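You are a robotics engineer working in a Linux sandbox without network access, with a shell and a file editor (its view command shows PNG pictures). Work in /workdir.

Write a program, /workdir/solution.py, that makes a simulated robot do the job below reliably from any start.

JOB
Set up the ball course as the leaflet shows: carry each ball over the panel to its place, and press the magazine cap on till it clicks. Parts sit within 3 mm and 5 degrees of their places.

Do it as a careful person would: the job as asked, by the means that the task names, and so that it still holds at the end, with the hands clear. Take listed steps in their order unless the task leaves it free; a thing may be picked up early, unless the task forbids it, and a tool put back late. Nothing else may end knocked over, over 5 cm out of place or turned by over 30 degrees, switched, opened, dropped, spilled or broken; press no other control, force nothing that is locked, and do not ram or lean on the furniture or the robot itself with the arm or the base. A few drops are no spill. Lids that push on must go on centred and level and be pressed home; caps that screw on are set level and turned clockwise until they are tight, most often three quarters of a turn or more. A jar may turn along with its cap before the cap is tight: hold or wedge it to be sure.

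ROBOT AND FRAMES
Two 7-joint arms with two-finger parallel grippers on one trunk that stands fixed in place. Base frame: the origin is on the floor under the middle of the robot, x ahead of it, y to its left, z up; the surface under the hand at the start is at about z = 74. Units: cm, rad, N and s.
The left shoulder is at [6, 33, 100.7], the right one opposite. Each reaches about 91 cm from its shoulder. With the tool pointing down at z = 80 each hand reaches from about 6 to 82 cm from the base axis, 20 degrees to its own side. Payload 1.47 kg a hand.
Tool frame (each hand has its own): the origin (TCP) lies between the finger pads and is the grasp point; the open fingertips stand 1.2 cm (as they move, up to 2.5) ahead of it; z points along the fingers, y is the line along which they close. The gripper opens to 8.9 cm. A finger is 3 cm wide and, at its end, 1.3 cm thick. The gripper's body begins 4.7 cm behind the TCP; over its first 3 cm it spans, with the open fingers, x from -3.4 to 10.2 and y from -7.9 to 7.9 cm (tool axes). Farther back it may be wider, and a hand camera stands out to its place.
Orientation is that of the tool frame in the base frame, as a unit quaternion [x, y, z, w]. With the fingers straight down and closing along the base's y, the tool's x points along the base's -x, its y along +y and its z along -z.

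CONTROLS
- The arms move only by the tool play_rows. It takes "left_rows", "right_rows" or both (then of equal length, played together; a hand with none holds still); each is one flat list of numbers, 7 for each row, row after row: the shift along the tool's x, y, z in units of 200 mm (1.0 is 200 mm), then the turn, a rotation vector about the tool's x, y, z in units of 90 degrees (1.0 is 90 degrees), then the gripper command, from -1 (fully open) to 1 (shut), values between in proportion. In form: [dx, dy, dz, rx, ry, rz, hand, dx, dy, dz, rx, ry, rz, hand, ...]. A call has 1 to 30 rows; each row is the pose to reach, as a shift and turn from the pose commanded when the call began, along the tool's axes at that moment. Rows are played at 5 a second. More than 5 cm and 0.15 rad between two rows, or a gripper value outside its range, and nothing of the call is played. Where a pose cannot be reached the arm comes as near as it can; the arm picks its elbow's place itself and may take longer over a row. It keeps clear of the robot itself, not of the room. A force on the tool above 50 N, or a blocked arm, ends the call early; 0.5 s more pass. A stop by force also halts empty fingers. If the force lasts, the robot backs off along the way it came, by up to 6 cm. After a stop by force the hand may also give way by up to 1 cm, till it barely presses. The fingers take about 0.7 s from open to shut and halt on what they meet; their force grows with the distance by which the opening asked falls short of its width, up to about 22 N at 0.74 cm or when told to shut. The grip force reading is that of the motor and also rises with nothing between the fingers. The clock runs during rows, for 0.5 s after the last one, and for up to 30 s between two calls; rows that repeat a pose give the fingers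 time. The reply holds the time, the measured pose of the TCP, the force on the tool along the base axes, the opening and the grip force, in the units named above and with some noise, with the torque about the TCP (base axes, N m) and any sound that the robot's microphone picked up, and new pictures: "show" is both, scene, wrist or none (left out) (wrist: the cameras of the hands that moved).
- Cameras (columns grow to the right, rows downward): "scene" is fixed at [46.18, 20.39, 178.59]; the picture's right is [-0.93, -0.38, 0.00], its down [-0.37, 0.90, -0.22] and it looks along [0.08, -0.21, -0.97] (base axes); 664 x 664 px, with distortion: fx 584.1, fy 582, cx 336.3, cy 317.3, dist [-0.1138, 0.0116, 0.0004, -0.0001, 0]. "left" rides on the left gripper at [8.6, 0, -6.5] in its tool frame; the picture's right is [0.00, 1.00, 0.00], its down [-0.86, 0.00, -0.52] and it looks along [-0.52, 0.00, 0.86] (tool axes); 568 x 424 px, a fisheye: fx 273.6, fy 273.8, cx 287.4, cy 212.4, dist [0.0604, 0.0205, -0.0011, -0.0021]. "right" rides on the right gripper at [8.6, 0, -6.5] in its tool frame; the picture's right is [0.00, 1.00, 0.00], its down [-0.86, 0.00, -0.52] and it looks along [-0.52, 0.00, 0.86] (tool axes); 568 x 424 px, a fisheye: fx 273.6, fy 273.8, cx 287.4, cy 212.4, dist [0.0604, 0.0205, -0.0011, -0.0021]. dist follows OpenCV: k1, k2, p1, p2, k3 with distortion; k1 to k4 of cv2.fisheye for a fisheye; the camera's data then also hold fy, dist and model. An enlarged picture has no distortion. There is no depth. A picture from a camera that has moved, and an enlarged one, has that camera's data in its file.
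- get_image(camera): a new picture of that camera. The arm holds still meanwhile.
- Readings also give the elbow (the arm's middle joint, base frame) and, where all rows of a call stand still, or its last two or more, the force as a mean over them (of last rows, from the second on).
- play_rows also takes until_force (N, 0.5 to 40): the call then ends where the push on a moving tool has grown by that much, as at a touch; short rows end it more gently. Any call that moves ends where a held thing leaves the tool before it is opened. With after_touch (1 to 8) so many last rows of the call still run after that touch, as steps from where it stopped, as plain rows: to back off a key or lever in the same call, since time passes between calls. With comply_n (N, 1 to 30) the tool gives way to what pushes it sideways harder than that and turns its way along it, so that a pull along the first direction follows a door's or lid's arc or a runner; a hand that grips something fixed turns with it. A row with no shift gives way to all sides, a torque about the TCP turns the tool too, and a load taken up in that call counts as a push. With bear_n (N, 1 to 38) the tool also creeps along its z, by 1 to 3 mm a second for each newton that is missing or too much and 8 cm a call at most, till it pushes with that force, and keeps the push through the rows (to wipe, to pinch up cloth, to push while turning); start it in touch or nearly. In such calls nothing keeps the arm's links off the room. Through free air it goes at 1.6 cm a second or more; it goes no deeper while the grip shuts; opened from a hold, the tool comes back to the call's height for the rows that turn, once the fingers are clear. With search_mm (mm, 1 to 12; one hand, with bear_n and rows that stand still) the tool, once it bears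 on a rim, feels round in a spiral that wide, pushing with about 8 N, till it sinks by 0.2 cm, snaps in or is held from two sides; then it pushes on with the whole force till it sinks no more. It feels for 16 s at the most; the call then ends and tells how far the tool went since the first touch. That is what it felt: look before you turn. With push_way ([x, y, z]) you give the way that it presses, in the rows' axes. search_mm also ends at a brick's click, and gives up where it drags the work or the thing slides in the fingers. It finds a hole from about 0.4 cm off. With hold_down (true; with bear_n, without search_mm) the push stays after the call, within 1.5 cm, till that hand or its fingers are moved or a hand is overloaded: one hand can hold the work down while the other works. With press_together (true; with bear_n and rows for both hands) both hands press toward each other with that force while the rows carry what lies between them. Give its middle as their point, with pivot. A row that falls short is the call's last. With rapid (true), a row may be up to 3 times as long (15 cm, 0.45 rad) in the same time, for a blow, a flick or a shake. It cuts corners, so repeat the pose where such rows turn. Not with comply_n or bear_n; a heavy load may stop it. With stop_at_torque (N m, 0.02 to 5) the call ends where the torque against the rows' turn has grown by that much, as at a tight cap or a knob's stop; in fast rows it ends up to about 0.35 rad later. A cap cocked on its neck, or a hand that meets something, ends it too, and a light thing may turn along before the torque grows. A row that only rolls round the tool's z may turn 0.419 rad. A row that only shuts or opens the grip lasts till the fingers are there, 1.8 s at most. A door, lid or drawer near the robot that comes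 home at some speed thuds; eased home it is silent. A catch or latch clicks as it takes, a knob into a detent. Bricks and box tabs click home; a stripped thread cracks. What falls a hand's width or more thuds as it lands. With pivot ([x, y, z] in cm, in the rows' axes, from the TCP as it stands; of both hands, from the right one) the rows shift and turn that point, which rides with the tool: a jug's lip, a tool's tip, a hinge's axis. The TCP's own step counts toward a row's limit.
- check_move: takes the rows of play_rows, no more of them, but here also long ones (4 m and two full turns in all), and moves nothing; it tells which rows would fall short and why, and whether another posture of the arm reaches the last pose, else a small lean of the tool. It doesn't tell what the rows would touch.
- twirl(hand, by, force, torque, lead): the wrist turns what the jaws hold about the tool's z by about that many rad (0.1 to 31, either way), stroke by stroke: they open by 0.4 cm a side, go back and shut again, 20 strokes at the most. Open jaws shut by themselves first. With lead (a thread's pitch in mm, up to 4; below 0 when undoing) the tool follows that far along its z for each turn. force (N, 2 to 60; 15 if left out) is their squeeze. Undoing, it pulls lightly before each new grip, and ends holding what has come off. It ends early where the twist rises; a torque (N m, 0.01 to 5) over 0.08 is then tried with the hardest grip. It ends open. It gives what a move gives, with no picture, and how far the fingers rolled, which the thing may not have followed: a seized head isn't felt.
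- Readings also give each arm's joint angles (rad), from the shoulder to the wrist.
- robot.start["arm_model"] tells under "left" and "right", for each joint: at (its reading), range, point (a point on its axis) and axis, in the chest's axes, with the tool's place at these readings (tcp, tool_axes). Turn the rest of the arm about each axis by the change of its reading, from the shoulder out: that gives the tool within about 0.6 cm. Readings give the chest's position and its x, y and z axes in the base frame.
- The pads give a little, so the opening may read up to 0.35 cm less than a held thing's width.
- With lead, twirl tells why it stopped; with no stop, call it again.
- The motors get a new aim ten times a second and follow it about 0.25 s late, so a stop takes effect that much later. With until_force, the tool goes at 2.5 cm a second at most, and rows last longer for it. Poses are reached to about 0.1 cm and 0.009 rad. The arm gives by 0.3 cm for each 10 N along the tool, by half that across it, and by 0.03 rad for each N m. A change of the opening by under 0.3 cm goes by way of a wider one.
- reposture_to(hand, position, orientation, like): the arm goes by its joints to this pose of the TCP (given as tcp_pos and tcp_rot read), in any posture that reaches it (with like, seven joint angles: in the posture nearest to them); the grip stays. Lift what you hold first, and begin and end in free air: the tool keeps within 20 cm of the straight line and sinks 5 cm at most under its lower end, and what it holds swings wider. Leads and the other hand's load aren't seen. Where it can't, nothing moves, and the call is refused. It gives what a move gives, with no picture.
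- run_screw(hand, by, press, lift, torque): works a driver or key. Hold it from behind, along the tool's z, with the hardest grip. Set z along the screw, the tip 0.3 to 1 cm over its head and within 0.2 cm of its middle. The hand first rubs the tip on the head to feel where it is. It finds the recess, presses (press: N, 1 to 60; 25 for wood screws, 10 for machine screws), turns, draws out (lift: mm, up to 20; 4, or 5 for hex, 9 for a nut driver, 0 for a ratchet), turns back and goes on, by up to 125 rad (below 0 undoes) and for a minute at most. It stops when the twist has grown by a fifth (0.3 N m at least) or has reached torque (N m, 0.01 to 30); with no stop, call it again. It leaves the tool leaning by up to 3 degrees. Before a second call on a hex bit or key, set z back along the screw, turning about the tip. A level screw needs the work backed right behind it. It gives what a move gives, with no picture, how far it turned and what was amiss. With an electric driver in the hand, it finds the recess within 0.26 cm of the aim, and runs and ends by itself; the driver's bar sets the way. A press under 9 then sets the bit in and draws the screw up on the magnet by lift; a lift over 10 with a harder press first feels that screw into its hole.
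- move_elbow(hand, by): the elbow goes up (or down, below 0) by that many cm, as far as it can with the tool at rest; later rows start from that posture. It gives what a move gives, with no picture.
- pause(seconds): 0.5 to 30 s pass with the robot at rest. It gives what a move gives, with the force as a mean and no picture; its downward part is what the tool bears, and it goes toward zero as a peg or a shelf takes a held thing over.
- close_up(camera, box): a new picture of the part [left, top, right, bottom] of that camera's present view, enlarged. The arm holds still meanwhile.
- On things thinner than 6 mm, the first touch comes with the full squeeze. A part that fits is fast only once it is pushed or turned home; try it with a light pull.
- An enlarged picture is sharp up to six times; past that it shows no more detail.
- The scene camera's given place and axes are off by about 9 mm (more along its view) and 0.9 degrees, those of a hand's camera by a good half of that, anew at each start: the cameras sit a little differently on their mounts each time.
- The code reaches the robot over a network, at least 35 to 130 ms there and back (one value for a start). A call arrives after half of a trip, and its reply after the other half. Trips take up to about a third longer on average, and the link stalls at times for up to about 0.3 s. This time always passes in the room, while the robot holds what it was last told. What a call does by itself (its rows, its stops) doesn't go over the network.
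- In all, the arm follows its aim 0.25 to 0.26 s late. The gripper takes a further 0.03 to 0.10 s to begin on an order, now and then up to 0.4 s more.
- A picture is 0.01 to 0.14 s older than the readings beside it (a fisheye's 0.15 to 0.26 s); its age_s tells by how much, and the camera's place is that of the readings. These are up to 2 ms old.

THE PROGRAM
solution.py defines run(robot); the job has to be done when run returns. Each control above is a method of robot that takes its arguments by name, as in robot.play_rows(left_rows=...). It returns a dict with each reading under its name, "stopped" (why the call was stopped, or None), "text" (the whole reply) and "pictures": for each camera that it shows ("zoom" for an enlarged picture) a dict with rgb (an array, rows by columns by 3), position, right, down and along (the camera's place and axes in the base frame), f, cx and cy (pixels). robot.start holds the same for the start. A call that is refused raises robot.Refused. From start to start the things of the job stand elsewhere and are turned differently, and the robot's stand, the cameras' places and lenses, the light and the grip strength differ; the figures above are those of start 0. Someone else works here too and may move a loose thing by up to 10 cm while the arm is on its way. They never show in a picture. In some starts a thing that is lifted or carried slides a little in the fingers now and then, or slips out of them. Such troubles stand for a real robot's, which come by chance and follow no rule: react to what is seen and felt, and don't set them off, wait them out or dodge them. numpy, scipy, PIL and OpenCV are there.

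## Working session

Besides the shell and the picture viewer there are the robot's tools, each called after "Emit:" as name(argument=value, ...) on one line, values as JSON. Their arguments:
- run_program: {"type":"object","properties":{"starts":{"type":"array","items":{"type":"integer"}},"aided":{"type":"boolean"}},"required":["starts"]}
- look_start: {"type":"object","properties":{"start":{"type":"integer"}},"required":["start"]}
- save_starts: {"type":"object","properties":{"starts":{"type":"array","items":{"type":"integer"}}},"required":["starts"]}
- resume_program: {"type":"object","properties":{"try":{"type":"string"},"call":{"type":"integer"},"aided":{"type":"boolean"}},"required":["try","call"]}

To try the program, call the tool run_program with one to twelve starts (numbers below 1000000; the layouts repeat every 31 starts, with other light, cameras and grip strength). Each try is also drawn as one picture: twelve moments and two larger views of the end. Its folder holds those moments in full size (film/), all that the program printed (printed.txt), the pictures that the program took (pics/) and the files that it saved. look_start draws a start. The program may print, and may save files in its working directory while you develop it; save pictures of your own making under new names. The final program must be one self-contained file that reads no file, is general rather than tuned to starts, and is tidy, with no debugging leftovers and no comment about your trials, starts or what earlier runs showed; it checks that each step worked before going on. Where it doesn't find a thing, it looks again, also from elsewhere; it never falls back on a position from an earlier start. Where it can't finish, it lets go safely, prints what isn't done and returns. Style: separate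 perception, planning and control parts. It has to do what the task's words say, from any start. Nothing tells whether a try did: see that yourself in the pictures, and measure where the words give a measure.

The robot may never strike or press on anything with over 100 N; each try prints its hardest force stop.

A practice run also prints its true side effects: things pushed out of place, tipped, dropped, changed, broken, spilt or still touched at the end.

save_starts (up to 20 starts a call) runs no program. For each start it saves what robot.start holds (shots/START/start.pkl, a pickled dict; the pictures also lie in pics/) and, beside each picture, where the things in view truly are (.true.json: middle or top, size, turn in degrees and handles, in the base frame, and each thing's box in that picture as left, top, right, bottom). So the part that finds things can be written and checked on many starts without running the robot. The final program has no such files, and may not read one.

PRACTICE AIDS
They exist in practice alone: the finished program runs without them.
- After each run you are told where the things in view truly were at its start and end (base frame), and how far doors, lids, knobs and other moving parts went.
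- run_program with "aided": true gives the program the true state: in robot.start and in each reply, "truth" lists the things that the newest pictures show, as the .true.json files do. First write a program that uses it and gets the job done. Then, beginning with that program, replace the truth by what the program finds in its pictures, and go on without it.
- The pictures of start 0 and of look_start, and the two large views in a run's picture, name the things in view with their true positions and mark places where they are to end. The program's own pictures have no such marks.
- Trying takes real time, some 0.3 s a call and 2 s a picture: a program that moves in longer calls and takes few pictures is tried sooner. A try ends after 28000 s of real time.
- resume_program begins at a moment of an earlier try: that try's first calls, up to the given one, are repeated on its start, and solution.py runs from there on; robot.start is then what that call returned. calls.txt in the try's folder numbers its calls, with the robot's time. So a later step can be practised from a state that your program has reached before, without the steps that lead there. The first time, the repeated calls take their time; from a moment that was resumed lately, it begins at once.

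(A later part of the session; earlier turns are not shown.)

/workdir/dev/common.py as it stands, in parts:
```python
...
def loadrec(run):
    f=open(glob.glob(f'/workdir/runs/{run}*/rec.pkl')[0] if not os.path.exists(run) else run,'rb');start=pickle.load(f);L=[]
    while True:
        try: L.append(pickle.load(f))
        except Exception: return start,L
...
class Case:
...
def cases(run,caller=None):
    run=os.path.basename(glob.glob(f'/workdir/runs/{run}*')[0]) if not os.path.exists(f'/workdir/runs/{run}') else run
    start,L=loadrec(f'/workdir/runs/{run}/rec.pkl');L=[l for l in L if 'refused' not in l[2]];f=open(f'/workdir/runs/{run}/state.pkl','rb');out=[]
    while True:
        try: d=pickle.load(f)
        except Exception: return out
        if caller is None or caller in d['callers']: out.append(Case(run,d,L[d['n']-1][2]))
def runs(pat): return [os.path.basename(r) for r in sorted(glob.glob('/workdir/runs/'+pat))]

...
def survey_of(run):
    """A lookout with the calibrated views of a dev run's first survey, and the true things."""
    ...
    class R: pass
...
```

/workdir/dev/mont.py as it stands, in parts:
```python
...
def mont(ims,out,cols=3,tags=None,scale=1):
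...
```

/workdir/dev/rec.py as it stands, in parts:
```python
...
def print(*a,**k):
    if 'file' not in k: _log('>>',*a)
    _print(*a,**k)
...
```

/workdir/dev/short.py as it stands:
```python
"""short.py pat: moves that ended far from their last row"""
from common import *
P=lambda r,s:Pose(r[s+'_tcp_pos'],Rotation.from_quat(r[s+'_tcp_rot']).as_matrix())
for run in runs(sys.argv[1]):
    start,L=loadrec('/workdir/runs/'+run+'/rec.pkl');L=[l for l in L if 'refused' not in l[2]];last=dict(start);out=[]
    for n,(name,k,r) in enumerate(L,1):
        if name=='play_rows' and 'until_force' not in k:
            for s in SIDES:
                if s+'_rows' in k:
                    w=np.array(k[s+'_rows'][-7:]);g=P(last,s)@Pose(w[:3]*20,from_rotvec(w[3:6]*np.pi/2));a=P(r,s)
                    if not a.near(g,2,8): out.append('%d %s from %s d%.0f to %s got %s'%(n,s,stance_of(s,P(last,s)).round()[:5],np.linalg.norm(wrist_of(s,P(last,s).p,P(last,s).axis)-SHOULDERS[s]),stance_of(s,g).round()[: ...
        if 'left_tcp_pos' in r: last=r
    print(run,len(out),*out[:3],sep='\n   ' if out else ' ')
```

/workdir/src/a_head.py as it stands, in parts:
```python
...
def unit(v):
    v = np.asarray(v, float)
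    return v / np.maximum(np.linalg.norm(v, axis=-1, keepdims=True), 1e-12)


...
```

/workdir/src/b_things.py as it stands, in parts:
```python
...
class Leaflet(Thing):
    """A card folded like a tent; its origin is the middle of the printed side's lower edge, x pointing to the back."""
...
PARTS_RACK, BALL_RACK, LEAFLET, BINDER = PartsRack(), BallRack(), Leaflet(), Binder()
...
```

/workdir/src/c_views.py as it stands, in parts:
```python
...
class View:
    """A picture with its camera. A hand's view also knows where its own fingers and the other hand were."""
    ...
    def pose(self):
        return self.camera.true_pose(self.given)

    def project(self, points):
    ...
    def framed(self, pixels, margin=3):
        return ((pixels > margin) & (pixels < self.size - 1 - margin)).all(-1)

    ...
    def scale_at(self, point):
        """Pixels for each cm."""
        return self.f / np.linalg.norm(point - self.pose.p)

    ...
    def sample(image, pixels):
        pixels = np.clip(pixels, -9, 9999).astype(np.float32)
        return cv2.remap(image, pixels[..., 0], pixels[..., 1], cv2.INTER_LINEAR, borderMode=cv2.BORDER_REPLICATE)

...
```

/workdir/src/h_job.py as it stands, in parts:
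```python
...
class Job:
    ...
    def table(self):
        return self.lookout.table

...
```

Emit:
run_program(starts=[108,97,151,152,153,154,155,156,157,158,159,160], aided=true)

```text
start 108: the program ran to its end; ended at 476 s after 312 calls; force stops 0; side effects: none; picture: runs/023_start108/film.png
truly, at the start (base frame, cm): magazine tube middle [79.5, 5.1, 80.1], turned 67.0 degrees; tall ball stand middle [50.3, 43.4, 79.4], turned -131.0 degrees; short ball stand middle [43.7, 20.9, 75.5], turned 53.0 degrees; hurdle plate middle [52.5, 4.8, 79.0], turned -81.0 degrees; practice ball middle [46.0, -26.4, 75.9], turned 153.0 degrees; practice ball middle [55.5, -12.1, 75.9], turned -22.0 degrees; practice ball middle [78.0, -11.2, 75.9], turned 150.0 degrees; practice ball middle [46.9, -16.6, 75.9], turned -73.0 degrees; practice ball middle [47.6, -5.8, 75.9], turned -168.0 degrees; magazine cap middle [60.8, 31.5, 74.9], turned 40.0 degrees; parts rack middle [51.4, 11.7, 75.3], turned -81.0 degrees; ball rack middle [61.5, -23.5, 74.5], turned -90.0 degrees
truly, at the end (base frame, cm): magazine tube middle [65.5, 16.5, 83.7], turned 62.0 degrees; tall ball stand middle [69.5, -6.0, 82.8], turned -163.0 degrees; short ball stand middle [61.5, -6.0, 80.8], turned -102.0 degrees; hurdle plate middle [65.4, 5.0, 81.2], turned 0.0 degrees; practice ball middle [65.7, 16.5, 79.5], turned -157.0 degrees; practice ball middle [65.4, 16.6, 83.3], turned -63.0 degrees; practice ball middle [69.5, -6.0, 89.6], turned -83.0 degrees; practice ball middle [61.5, -6.0, 85.6], turned -168.0 degrees; magazine cap middle [65.5, 16.5, 89.9], turned 29.0 degrees
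The ball course is set up.
real 1060 cpu 96

start 97: the program ran to its end; ended at 471 s after 313 calls; force stops 0; side effects: none; picture: runs/023_start97/film.png
truly, at the start (base frame, cm): magazine tube middle [79.5, 11.6, 80.1], turned 157.0 degrees; tall ball stand middle [55.0, 12.5, 79.4], turned 88.0 degrees; short ball stand middle [48.9, 34.2, 77.4], turned -89.0 degrees; hurdle plate middle [45.5, -1.2, 79.0], turned -94.0 degrees; practice ball middle [55.1, -11.0, 75.9], turned 21.0 degrees; practice ball middle [48.3, -17.0, 75.9], turned 57.0 degrees; practice ball middle [71.6, -39.4, 76.4], turned 9.0 degrees; practice ball middle [48.0, -23.5, 75.9], turned -3.0 degrees; practice ball middle [77.2, -12.2, 75.9], turned 121.0 degrees; magazine cap middle [54.5, 25.6, 74.9], turned -126.0 degrees; parts rack middle [46.0, 5.8, 75.3], turned -94.0 degrees; ball rack middle [63.3, -32.1, 74.5], turned -103.0 degrees
truly, at the end (base frame, cm): magazine tube middle [65.4, 11.6, 83.7], turned 158.0 degrees; tall ball stand middle [69.5, -11.0, 82.8], turned 60.0 degrees; short ball stand middle [61.5, -11.0, 80.8], turned -130.0 degrees; hurdle plate middle [65.6, 0.0, 81.2], turned 180.0 degrees; practice ball middle [65.5, 11.5, 79.5], turned -9.0 degrees; practice ball middle [65.4, 11.7, 83.3], turned 86.0 degrees; practice ball middle [69.5, -11.0, 89.6], turned 8.0 degrees; practice ball middle [61.5, -11.0, 85.6], turned 148.0 degrees; magazine cap middle [65.4, 11.6, 89.9], turned -146.0 degrees
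The ball course is set up.
real 1063 cpu 94

start 151: the program ran to its end; ended at 434 s after 288 calls; force stops 0; side effects: none; picture: runs/023_start151/film.png
truly, at the start (base frame, cm): magazine tube middle [55.9, 28.0, 80.1], turned -161.0 degrees; tall ball stand middle [66.2, 27.9, 79.4], turned 48.0 degrees; short ball stand middle [67.0, 19.5, 75.5], turned 93.0 degrees; hurdle plate middle [42.9, 7.5, 79.0], turned -90.0 degrees; practice ball middle [71.8, -18.1, 75.9], turned -78.0 degrees; practice ball middle [68.3, -9.4, 75.9], turned -167.0 degrees; practice ball middle [43.9, -8.7, 75.9], turned -71.0 degrees; practice ball middle [37.4, -10.6, 75.9], turned -115.0 degrees; practice ball middle [58.9, -34.8, 75.9], turned 18.0 degrees; magazine cap middle [49.6, 42.2, 74.9], turned 131.0 degrees; ball rack middle [51.5, -23.5, 74.5], turned -90.0 degrees; parts rack middle [43.0, 14.5, 75.3], turned -90.0 degrees
truly, at the end (base frame, cm): magazine tube middle [55.5, 16.5, 83.7], turned -170.0 degrees; tall ball stand middle [59.5, -5.9, 82.8], turned 8.0 degrees; short ball stand middle [51.5, -6.0, 80.8], turned 80.0 degrees; hurdle plate middle [55.6, 5.0, 81.2], turned 180.0 degrees; practice ball middle [55.3, 16.5, 79.5], turned -48.0 degrees; practice ball middle [55.6, 16.5, 83.3], turned -149.0 degrees; practice ball middle [59.5, -5.9, 89.6], turned -135.0 degrees; practice ball middle [51.5, -6.0, 85.6], turned 98.0 degrees; magazine cap middle [55.5, 16.5, 89.9], turned 114.0 degrees
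The ball course is set up.
real 977 cpu 83

start 152: the program ran to its end; ended at 530 s after 318 calls; force stops 0; side effects: none; picture: runs/023_start152/film.png
truly, at the start (base frame, cm): magazine tube middle [61.3, 21.3, 80.1], turned -67.0 degrees; tall ball stand middle [30.5, -11.7, 79.4], turned 116.0 degrees; short ball stand middle [49.4, 32.1, 77.4], turned 7.0 degrees; hurdle plate middle [36.1, 4.4, 79.0], turned -89.0 degrees; practice ball middle [34.3, -13.1, 75.9], turned -9.0 degrees; practice ball middle [40.3, -9.0, 75.9], turned 103.0 degrees; practice ball middle [68.2, -26.6, 75.9], turned -132.0 degrees; practice ball middle [38.9, -16.0, 75.9], turned -123.0 degrees; practice ball middle [30.1, -30.4, 75.9], turned -102.0 degrees; magazine cap middle [61.6, -5.2, 74.9], turned 121.0 degrees; parts rack middle [35.9, 11.4, 75.3], turned -89.0 degrees; ball rack middle [46.5, -33.5, 74.5], turned -90.0 degrees
truly, at the end (base frame, cm): magazine tube middle [50.5, 6.5, 83.7], turned -87.0 degrees; tall ball stand middle [54.5, -16.0, 82.8], turned 96.0 degrees; short ball stand middle [46.5, -16.0, 80.8], turned -43.0 degrees; hurdle plate middle [50.6, -5.0, 81.2], turned -180.0 degrees; practice ball middle [50.6, 6.6, 79.5], turned 52.0 degrees; practice ball middle [50.4, 6.4, 83.3], turned 149.0 degrees; practice ball middle [50.7, 6.5, 87.1], turned -87.0 degrees; practice ball middle [54.5, -16.0, 89.6], turned -99.0 degrees; practice ball middle [46.5, -16.0, 85.6], turned -102.0 degrees; magazine cap middle [50.5, 6.5, 89.9], turned -139.0 degrees; ball rack middle [46.5, -33.5, 74.5], turned -90.0 degrees
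The ball course is set up.
real 1244 cpu 191

start 153: the program ran to its end; ended at 489 s after 322 calls; force stops 0; side effects: none; picture: runs/023_start153/film.png
truly, at the start (base frame, cm): magazine tube middle [66.7, 17.7, 80.1], turned 19.0 degrees; tall ball stand middle [40.9, 2.4, 79.4], turned -167.0 degrees; short ball stand middle [31.6, 31.6, 77.4], turned 64.0 degrees; hurdle plate middle [33.0, 6.7, 79.0], turned -84.0 degrees; practice ball middle [46.8, -40.1, 75.9], turned 153.0 degrees; practice ball middle [40.0, -5.0, 75.9], turned -135.0 degrees; practice ball middle [66.4, -23.2, 75.9], turned 179.0 degrees; practice ball middle [59.2, -24.7, 75.9], turned 117.0 degrees; practice ball middle [35.1, -12.1, 75.9], turned 125.0 degrees; magazine cap middle [50.1, 34.3, 74.9], turned 167.0 degrees; parts rack middle [32.2, 13.7, 75.3], turned -84.0 degrees; ball rack middle [46.5, -28.5, 74.5], turned -90.0 degrees
truly, at the end (base frame, cm): magazine tube middle [50.5, 11.6, 83.7], turned 0.0 degrees; tall ball stand middle [54.5, -11.0, 82.8], turned 177.0 degrees; short ball stand middle [46.5, -11.0, 80.8], turned 14.0 degrees; hurdle plate middle [50.4, 0.0, 81.2], turned 0.0 degrees; practice ball middle [50.5, 11.7, 79.5], turned 146.0 degrees; practice ball middle [50.4, 11.4, 83.3], turned -176.0 degrees; practice ball middle [54.5, -11.0, 89.6], turned 158.0 degrees; practice ball middle [46.5, -11.0, 85.6], turned 126.0 degrees; magazine cap middle [50.5, 11.6, 89.9], turned 127.0 degrees; ball rack middle [46.5, -28.5, 74.5], turned -90.0 degrees
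The ball course is set up.
real 1168 cpu 134

start 154: the program ran to its end; ended at 516 s after 293 calls; force stops 0; side effects: none; picture: runs/023_start154/film.png
truly, at the start (base frame, cm): magazine tube middle [73.2, 32.4, 80.1], turned 83.0 degrees; tall ball stand middle [77.4, 10.8, 79.4], turned 6.0 degrees; short ball stand middle [66.7, 38.9, 77.4], turned -2.0 degrees; hurdle plate middle [46.0, 16.7, 79.0], turned -88.0 degrees; practice ball middle [57.0, -22.9, 76.4], turned -117.0 degrees; practice ball middle [76.9, -15.3, 75.9], turned -122.0 degrees; practice ball middle [54.8, 0.5, 75.9], turned -161.0 degrees; practice ball middle [55.5, -9.6, 75.9], turned -92.0 degrees; practice ball middle [45.0, -29.3, 75.9], turned 60.0 degrees; magazine cap middle [55.9, 28.4, 74.9], turned 106.0 degrees; parts rack middle [45.7, 23.7, 75.3], turned -88.0 degrees
truly, at the end (base frame, cm): magazine tube middle [65.5, 16.6, 83.7], turned 63.0 degrees; tall ball stand middle [69.5, -6.0, 82.8], turned -4.0 degrees; short ball stand middle [61.5, -6.0, 80.8], turned -51.0 degrees; hurdle plate middle [65.6, 5.0, 81.2], turned 0.0 degrees; practice ball middle [65.5, 16.4, 79.5], turned -59.0 degrees; practice ball middle [65.4, 16.7, 83.3], turned -56.0 degrees; practice ball middle [69.5, -6.0, 89.6], turned -81.0 degrees; practice ball middle [61.5, -6.0, 85.6], turned 90.0 degrees; magazine cap middle [65.5, 16.6, 89.9], turned 106.0 degrees; parts rack middle [45.7, 23.7, 75.3], turned -88.0 degrees
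The ball course is set up.
real 1140 cpu 171

start 155: the program ran to its end; ended at 474 s after 306 calls; force stops 0; side effects: none; picture: runs/023_start155/film.png
truly, at the start (base frame, cm): magazine tube middle [66.1, 31.1, 80.1], turned -91.0 degrees; tall ball stand middle [53.0, 34.3, 79.4], turned -29.0 degrees; short ball stand middle [53.6, 22.7, 75.5], turned 85.0 degrees; hurdle plate middle [47.5, 8.4, 79.0], turned -89.0 degrees; practice ball middle [47.4, -15.9, 75.9], turned 104.0 degrees; practice ball middle [83.4, -13.8, 75.9], turned -177.0 degrees; practice ball middle [54.9, -17.2, 75.9], turned 60.0 degrees; practice ball middle [48.0, -4.2, 75.9], turned 62.0 degrees; practice ball middle [60.7, -44.3, 75.9], turned 19.0 degrees; magazine cap middle [82.0, 22.3, 74.9], turned 174.0 degrees; parts rack middle [47.3, 15.4, 75.3], turned -89.0 degrees; ball rack middle [61.5, -28.5, 74.5], turned -90.0 degrees
truly, at the end (base frame, cm): magazine tube middle [65.4, 11.5, 83.7], turned -111.0 degrees; tall ball stand middle [69.5, -11.0, 82.8], turned -59.0 degrees; short ball stand middle [61.5, -11.0, 80.8], turned 106.0 degrees; hurdle plate middle [65.6, 0.0, 81.2], turned -180.0 degrees; practice ball middle [65.4, 11.4, 79.5], turned 122.0 degrees; practice ball middle [69.5, -11.0, 89.6], turned 41.0 degrees; practice ball middle [61.5, -11.0, 85.6], turned 59.0 degrees; magazine cap middle [65.4, 11.5, 89.9], turned 154.0 degrees
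The ball course is set up.
real 1048 cpu 92

start 156: the program ran to its end; ended at 474 s after 302 calls; force stops 0; side effects: none; picture: runs/023_start156/film.png
truly, at the start (base frame, cm): magazine tube middle [78.4, 20.9, 80.1], turned 93.0 degrees; tall ball stand middle [58.5, 20.0, 79.4], turned 0.0 degrees; short ball stand middle [73.9, -0.2, 77.4], turned -23.0 degrees; hurdle plate middle [40.0, 4.8, 79.0], turned -97.0 degrees; practice ball middle [37.3, -22.8, 75.9], turned 115.0 degrees; practice ball middle [41.4, -7.3, 75.9], turned 67.0 degrees; practice ball middle [67.7, -18.9, 75.9], turned -108.0 degrees; practice ball middle [47.2, -32.7, 76.4], turned -32.0 degrees; practice ball middle [45.6, -47.0, 75.9], turned 47.0 degrees; magazine cap middle [56.1, 28.0, 74.9], turned 147.0 degrees; ball rack middle [52.7, -32.6, 74.5], turned -93.0 degrees; parts rack middle [40.9, 11.7, 75.3], turned -97.0 degrees; ring binder middle [77.5, -62.0, 89.9], turned -90.0 degrees
truly, at the end (base frame, cm): magazine tube middle [55.5, 6.5, 83.7], turned 71.0 degrees; tall ball stand middle [59.5, -16.0, 82.8], turned -31.0 degrees; short ball stand middle [51.5, -16.0, 80.8], turned -32.0 degrees; hurdle plate middle [55.6, -5.0, 81.2], turned 180.0 degrees; practice ball middle [55.5, 6.4, 79.5], turned 133.0 degrees; practice ball middle [55.5, 6.7, 83.3], turned 62.0 degrees; practice ball middle [59.5, -16.0, 89.6], turned -12.0 degrees; practice ball middle [51.5, -16.0, 85.6], turned 97.0 degrees; magazine cap middle [55.5, 6.5, 89.9], turned 157.0 degrees; ball rack middle [52.7, -32.6, 74.5], turned -93.0 degrees
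The ball course is set up.
real 1041 cpu 95

start 157: the program ran to its end; ended at 542 s after 348 calls; force stops 0; side effects: none; picture: runs/023_start157/film.png
truly, at the start (base frame, cm): magazine tube middle [71.0, 35.7, 80.1], turned -48.0 degrees; tall ball stand middle [67.8, 23.3, 79.4], turned -71.0 degrees; short ball stand middle [36.5, -14.5, 77.4], turned 28.0 degrees; hurdle plate middle [47.1, 13.0, 79.0], turned -90.0 degrees; practice ball middle [79.6, -13.5, 75.9], turned -167.0 degrees; practice ball middle [50.2, -10.4, 75.9], turned 29.0 degrees; practice ball middle [42.2, -26.4, 75.9], turned 44.0 degrees; practice ball middle [56.4, -23.5, 76.4], turned 11.0 degrees; practice ball middle [64.0, -37.1, 75.9], turned 30.0 degrees; magazine cap middle [58.1, 36.2, 74.9], turned 90.0 degrees; ball rack middle [56.5, -23.5, 74.5], turned -90.0 degrees; parts rack middle [47.0, 20.0, 75.3], turned -90.0 degrees
truly, at the end (base frame, cm): magazine tube middle [60.5, 16.5, 83.7], turned -68.0 degrees; tall ball stand middle [64.5, -6.0, 82.8], turned -121.0 degrees; short ball stand middle [56.5, -6.0, 80.8], turned 28.0 degrees; hurdle plate middle [60.6, 5.0, 81.2], turned 0.0 degrees; practice ball middle [60.4, 16.6, 79.5], turned -138.0 degrees; practice ball middle [60.6, 16.4, 83.3], turned -10.0 degrees; practice ball middle [64.5, -6.0, 89.6], turned -59.0 degrees; practice ball middle [56.5, -6.0, 85.6], turned 69.0 degrees; magazine cap middle [60.5, 16.5, 89.9], turned 59.0 degrees
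Setback: a move was refused (row 1 steps farther than a row can; nothing moved).
The ball course is set up.
real 1124 cpu 103

start 158: the program ran to its end; ended at 431 s after 294 calls; force stops 0; side effects: none; picture: runs/023_start158/film.png
truly, at the start (base frame, cm): magazine tube middle [63.7, 25.3, 80.1], turned -6.0 degrees; tall ball stand middle [39.2, 36.6, 79.4], turned 46.0 degrees; short ball stand middle [45.6, -7.4, 77.4], turned -132.0 degrees; hurdle plate middle [39.1, 19.6, 79.0], turned -115.0 degrees; practice ball middle [40.3, -30.0, 75.9], turned 165.0 degrees; practice ball middle [36.5, -2.7, 75.9], turned -146.0 degrees; practice ball middle [69.0, -10.2, 75.9], turned -99.0 degrees; practice ball middle [69.7, -27.3, 76.4], turned -91.0 degrees; practice ball middle [50.4, -37.5, 75.9], turned -15.0 degrees; magazine cap middle [60.5, 41.7, 74.9], turned -88.0 degrees; parts rack middle [42.0, 25.9, 75.3], turned -115.0 degrees; ball rack middle [60.0, -22.0, 74.5], turned -81.0 degrees
truly, at the end (base frame, cm): magazine tube middle [55.5, 16.6, 83.7], turned -16.0 degrees; tall ball stand middle [59.5, -6.0, 82.8], turned -4.0 degrees; short ball stand middle [51.5, -6.0, 80.8], turned -133.0 degrees; hurdle plate middle [55.5, 5.0, 81.2], turned -180.0 degrees; practice ball middle [55.3, 16.5, 79.5], turned -153.0 degrees; practice ball middle [55.6, 16.7, 83.3], turned -112.0 degrees; practice ball middle [59.5, -6.0, 89.6], turned -31.0 degrees; practice ball middle [51.5, -6.0, 85.6], turned 34.0 degrees; magazine cap middle [55.5, 16.6, 89.9], turned -129.0 degrees; parts rack middle [42.0, 25.9, 75.3], turned -115.0 degrees
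The ball course is set up.
real 1042 cpu 111

start 159: the program ran to its end; ended at 472 s after 316 calls; force stops 0; side effects: none; picture: runs/023_start159/film.png
truly, at the start (base frame, cm): magazine tube middle [79.5, 11.6, 80.1], turned 157.0 degrees; tall ball stand middle [55.0, 12.5, 79.4], turned 88.0 degrees; short ball stand middle [48.9, 34.2, 77.4], turned -89.0 degrees; hurdle plate middle [45.5, -1.2, 79.0], turned -94.0 degrees; practice ball middle [55.1, -11.0, 75.9], turned 21.0 degrees; practice ball middle [48.3, -17.0, 75.9], turned 57.0 degrees; practice ball middle [71.6, -39.4, 76.4], turned 9.0 degrees; practice ball middle [48.0, -23.5, 75.9], turned -3.0 degrees; practice ball middle [77.2, -12.2, 75.9], turned 121.0 degrees; magazine cap middle [54.5, 25.6, 74.9], turned -126.0 degrees; parts rack middle [46.0, 5.8, 75.3], turned -94.0 degrees; ball rack middle [63.3, -32.1, 74.5], turned -103.0 degrees
truly, at the end (base frame, cm): magazine tube middle [65.6, 11.5, 83.7], turned 157.0 degrees; tall ball stand middle [69.5, -11.0, 82.8], turned 57.0 degrees; short ball stand middle [61.5, -11.0, 80.8], turned -129.0 degrees; hurdle plate middle [65.6, 0.0, 81.2], turned -180.0 degrees; practice ball middle [65.7, 11.6, 79.5], turned 11.0 degrees; practice ball middle [65.4, 11.4, 83.3], turned 106.0 degrees; practice ball middle [69.5, -11.0, 89.6], turned 7.0 degrees; practice ball middle [61.5, -11.0, 85.6], turned 130.0 degrees; magazine cap middle [65.6, 11.5, 89.9], turned -126.0 degrees
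The ball course is set up.
real 1040 cpu 88

start 160: the program ran to its end; ended at 597 s after 368 calls; force stops 0; side effects: none; picture: runs/023_start160/film.png
truly, at the start (base frame, cm): magazine tube middle [49.0, 21.8, 80.1], turned 41.0 degrees; tall ball stand middle [46.4, -12.3, 79.4], turned 55.0 degrees; short ball stand middle [37.9, 11.3, 78.2], turned -180.0 degrees; hurdle plate middle [40.8, -0.9, 79.0], turned -90.0 degrees; practice ball middle [35.6, -19.3, 75.9], turned 80.0 degrees; practice ball middle [67.4, -22.8, 75.9], turned -79.0 degrees; practice ball middle [48.2, -28.7, 76.4], turned -16.0 degrees; practice ball middle [43.2, -44.3, 75.9], turned -117.0 degrees; practice ball middle [62.5, -43.7, 75.9], turned 59.0 degrees; magazine cap middle [75.3, 22.9, 74.9], turned 2.0 degrees; ball rack middle [50.6, -31.3, 74.5], turned -101.0 degrees; parts rack middle [40.8, 6.1, 75.3], turned -90.0 degrees
truly, at the end (base frame, cm): magazine tube middle [55.5, 6.6, 83.7], turned 21.0 degrees; tall ball stand middle [59.5, -16.0, 82.8], turned -44.0 degrees; short ball stand middle [51.5, -16.0, 80.8], turned 121.0 degrees; hurdle plate middle [55.6, -5.0, 81.2], turned -180.0 degrees; practice ball middle [55.6, 6.4, 79.5], turned 118.0 degrees; practice ball middle [55.4, 6.6, 83.3], turned 15.0 degrees; practice ball middle [59.5, -16.0, 89.6], turned -87.0 degrees; practice ball middle [51.5, -16.0, 85.6], turned 99.0 degrees; magazine cap middle [55.5, 6.6, 89.9], turned -18.0 degrees; ball rack middle [50.6, -31.3, 74.5], turned -101.0 degrees
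Setback: the tall stand slipped out of the fingers.
The ball course is set up.
real 1259 cpu 146
```

```bash
cd /workdir/dev; cat tries.py; python3 tries.py 023; python3 short.py '023_*' | cut -c1-200; grep -B8 -A3 "refused" ../runs/023_start157/dev.log | cut -c1-200; grep -c CANNOT ../runs/023_*/dev.log; grep -h "watch None" ../runs/023_*/dev.log | wc -l
```

```text
import glob,re,sys
for f in sorted(glob.glob('/workdir/runs/%s*/dev.log'%sys.argv[1])):
    out=[];th=None;n=0;last=None
    for l in open(f):
        m=re.search(r'PLAN (.*?) (left|right|NONE)|CLEAR (\w+)',l)
        if m:
            if th and n>1: out.append('%s x%d'%(th,n))
            th=m.group(1) or 'clear';n=0
            if m.group(3): out.append('CLEAR '+m.group(3))
        if 'touch' in l or 'changed by as much' in l: n+=1
        elif 'call play_rows' in l and 'stopped' in l: out.append('%s:%s'%(l.split()[0],l.split('):')[-1].strip()[:28]))
        if '>>' in l and 'real' not in l and 'set up' not in l: out.append('%s:%s'%(l.split()[0],l.split('>>')[1].strip()[:70].replace('Setback: the ','')))
        if 'MOVED' in l: out.append(l.strip())
        last=l
    print(f.split('/')[-2][4:],last.split()[1]+'s','|',' | '.join(out))
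start108 475s | 58 101 MOVED [tube] | 64 105 MOVED [tube]
start151 434s | 
start152 529s | CLEAR tall
start153 488s | CLEAR tall
start154 515s | 
start155 473s | 
start156 473s | 
start157 541s | hurdle plate x2 | 260:Setback: a move was refused (row 1 steps farther than a row can; nothi
start158 431s | 
start159 471s | CLEAR orange
start160 597s | 224:the held thing left the tool | 224:tall stand slipped out of the fingers. | CLEAR tall
start97 471s | CLEAR orange
023_start108 0
023_start151 0
023_start152 0
023_start153 0
023_start154 0
023_start155 0
023_start156 0
023_start157
   1
   260 right from [ 64. -37.  80.   0.   0.] d51 to [58. -1. 94. 40. -0.] got [61.  1. 94. 35. -0.]
023_start158 0
023_start159 0
023_start160
   1
   224 right from [ 46. -13.  88. -10.  -0.] d40 to [ 60. -16.  94.  20.  -0.] got [ 47. -12.  98.  -9.  -0.]
023_start97 0
246 379    ex tall stand 2vz 0.88 0.84 [0.4 0.5 0.2] [ 6. -3.  0.] at [64.6  -5.96 77.39] TERR [ 0.7 -0.5 -0.1] t0
246 379 PLAN orange ball right 1.1 gap 2.00 [ 64. -37.  77.   0.  -0.   0.] [56. -6. 87. 40. -0. -0.]
253 387    ex orange ball 1v 0.96 1.00 [ 0.4  1.6 -0. ] [ 0.  0. -0.] at [ 64.09 -37.11  75.9 ] TERR [ 0.9 -0.1 -0. ] t0
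253 387    ex green ball 1v 0.60 0.93 [ 1.1 -0.1 -0. ] [-0.  0.  0.] at [ 56.58 -23.51  76.4 ] TERR [ 1.8 -0.1 -0. ] t96
255 392    ex orange ball 1vz 1.00 1.00 [-0.5 -0.3  0. ] [-0.  0. -0.] at [ 64.04 -37.14  75.9 ] TERR [ 0.4 -0.4  0. ] t0
259 399    ex orange ball 1vz 0.87 0.91 [-1.  -0.1 -0.1] [ 0.  0. -0.] at [ 63.74 -37.15  78.91] TERR [-0.6 -0.5  0.1] t1
259 399    ex orange ball 1vz 0.87 0.91 [-1.  -0.1 -0.1] [0. 0. 0.] at [ 63.74 -37.15  78.9 ] TERR [-0.6 -0.5  0. ] t1
259 399   grip [-0.12  0.    1.4 ] [-1.   0.   0.1] [ 0. -0.  0.] open 3.77
260 405 >> Setback: a move was refused (row 1 steps farther than a row can; nothing moved).
262 410    ex orange ball 1vz 0.87 0.92 [-0.1 -0.1  0.1] [0. 0. 0.] at [ 63.72 -37.21  79.93] TERR [ 0.2 -0.1 -0.7] t1
262 410    ex orange ball 1vz 0.87 0.92 [-0.1 -0.1  0.1] [0. 0. 0.] at [ 63.72 -37.21  79.93] TERR [ 0.2 -0.1 -0.7] t1
262 410   grip [-0.13  0.    1.4 ] [-0.1  0.  -0.1] [ 0. -0. -0.] open 3.77
../runs/023_start108/dev.log:0
../runs/023_start151/dev.log:1
../runs/023_start152/dev.log:0
../runs/023_start153/dev.log:0
../runs/023_start154/dev.log:0
../runs/023_start155/dev.log:0
../runs/023_start156/dev.log:0
../runs/023_start157/dev.log:1
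../runs/023_start158/dev.log:0
../runs/023_start159/dev.log:0
../runs/023_start160/dev.log:1
../runs/023_start97/dev.log:0
0
```

```bash
cd /workdir/dev; python3 - <<'EOF'
from common import *
s,L=loadrec('023_start157');L=[l for l in L if 'refused' not in l[2]]
for i in range(256,264):
    n,k,r=L[i];print(i+1,n,{a:(len(b)//7 if isinstance(b,list) else b) for a,b in k.items()},r.get('right_joint angles'),r.get('stopped'));
    if i==259: print(re.sub(r'truth.*','',r['text'],flags=re.S)[:1200])
EOF
sed -n '/^260 /,/^300 /p' ../runs/023_start157/dev.log | grep -v " ex " | cut -c1-200
```

```text
257 play_rows {'right_rows': 2} [2.56, -0.726, -2.545, 1.737, -0.513, 0.838, 0.25] None
258 play_rows {'right_rows': 4} [2.525, -0.672, -2.501, 1.742, -0.487, 0.892, 0.232] None
259 close_up {'camera': 'right', 'box': 0} None None
260 play_rows {'right_rows': 30} [3.054, -1.197, -1.618, 1.098, -1.211, 1.7, 0.412] None
clock: 405.0
left_tcp_pos: [29.72, 46.15, 109.7]
left_tcp_rot: [0.996, 0.002, 0.088, 0.0]
left_ft_force: [0.0, 0.6, 0.1]
left_torque: [-0.01, 0.01, 0.0]
left_opening: 5.65
left_gripper_force: 0.1
left_joint angles: [-0.616, -0.833, 0.014, 2.379, 0.112, 1.45, -0.609]
left_elbow: [-8.73, 22.41, 124.35]
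right_tcp_pos: [61.23, 1.38, 93.53]
right_tcp_rot: [0.953, 0.302, -0.001, -0.001]
right_ft_force: [-0.5, 0.3, -0.3]
right_torque: [-0.07, -0.02, -0.03]
right_opening: 3.77
right_gripper_force: 28.1
right_joint angles: [3.054, -1.197, -1.618, 1.098, -1.211, 1.7, 0.412]
right_elbow: [33.58, -30.07, 111.19]
right hand out of reach, approached as far as the arm can: row 24 (row 24: joint 1 at its end (1 is at the shoulder); short by 1.9 cm and 0.035 rad)
right joints allow a turn about the tool's z of: [2.618, -3.491]
chest position: [0.01, 0.0, 100.7]
chest axes: [[1.0, 0.0, 0.0], [0.0, 1.0, -0.0001], [0.0, 0.0001, 1.0]]
261 play_rows {'right_rows': 26} [2.11, -1.312, -1.656, 1.662, -1.325, 1.466, 0.609] None
262 close_up {'camera': 'right', 'box': 0} None None
263 play_rows {'right_rows': 4} [2.126, -1.367, -1.693, 1.649, -1.37, 1.436, 0.609] None
264 play_rows {'right_rows': 12, 'until_force': 3.0} [2.131, -1.377, -1.709, 1.646, -1.381, 1.422, 0.609] stopped in row 9 (right hand): the force on the tool changed by as much as was asked; the commanded pose now lies on the row's line, as far along as the tool got
260 405 >> Setback: a move was refused (row 1 steps farther than a row can; nothing moved).
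262 410   grip [-0.13  0.    1.4 ] [-0.1  0.  -0.1] [ 0. -0. -0.] open 3.77
263 412   over [-0.2  0.5  9.3] F [ 1.5 -0.3 -0.6]
264 415    call play_rows None stopped in row 9 (right hand): the force on the tool changed by as much as was asked; the 
264 415   over [ 0.5  0.6 -0.2] F [-0.4 -0.1  1.1]
285 441 PLAN orange ball right 1.1 gap 2.00 [ 64. -37.  77.   0.  -0.   0.] [56. -6. 87. 40. -0. -0.]
299 468   grip [0.01 0.   1.54] [ 0.1  0.  -0.4] [ 0. -0. -0.] open 3.76
302 478   grip [0.04 0.   1.57] [0.3 0.  0.3] [0. 0. 0.] open 3.76
303 479   over [ 0.1  0.6 11.6] F [ 0.6 -0.1 -0.6]
304 482    call play_rows None stopped in row 10 (right hand): the force on the tool changed by as much as was asked; the
304 482   over [1.3 0.6 0.7] F [ 0.  -0.1 -0.8]
307 485 PLAN green ball right 1.8 gap 1.37 [ 56. -23.  78.  80.  -0.   0.] [65. -6. 91. 10.  0. -0.]
320 502   grip [0.03 0.   1.48] [-0.1  0.  -0.3] [-0. -0.  0.] open 3.79
322 509   grip [0.03 0.   1.47] [-0.   0.  -0.2] [-0. -0.  0.] open 3.79
326 514   over [0.4 0.7 9.2] F [-0.3 -0.6  0. ]
327 517    call play_rows None stopped in row 9 (right hand): the force on the tool changed by as much as was asked; the 
327 517   over [-0.2  0.6 -0. ] F [0.  0.1 0.3]
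347 541 >> The ball course is set up.
347 541 >> real 1124 cpu 103
```

```bash
cd /workdir/dev; cat > t19.py <<'EOF'
from common import *
ims=[]
for run in runs('023_*'):
    L,views,T=survey_of(run)
    c=[c for c in cases(run) if LEAFLET in c.table.poses]
    if not c: print(run,'no leaflet');continue
    face=c[0].table.poses[LEAFLET]@Leaflet.FACE
    ys,zs=np.arange(21,-21,-0.08),np.arange(29.7,0,-0.08)
    P=face(np.stack([np.zeros((len(zs),len(ys))),*np.meshgrid(ys,zs)],-1))
    best=max(views,key=lambda v:v.framed(v.project(P[::10,::10])).mean()**3*v.scale_at(face.p)*abs(unit(v.pose.p-face((0,0,15)))@face.R[:,0]))
    ims.append(View.sample(best.rgb,best.project(P)))
mont(ims,'/workdir/v/a.png',3,None,1)
EOF
python3 t19.py
```

```text
(no output)
```

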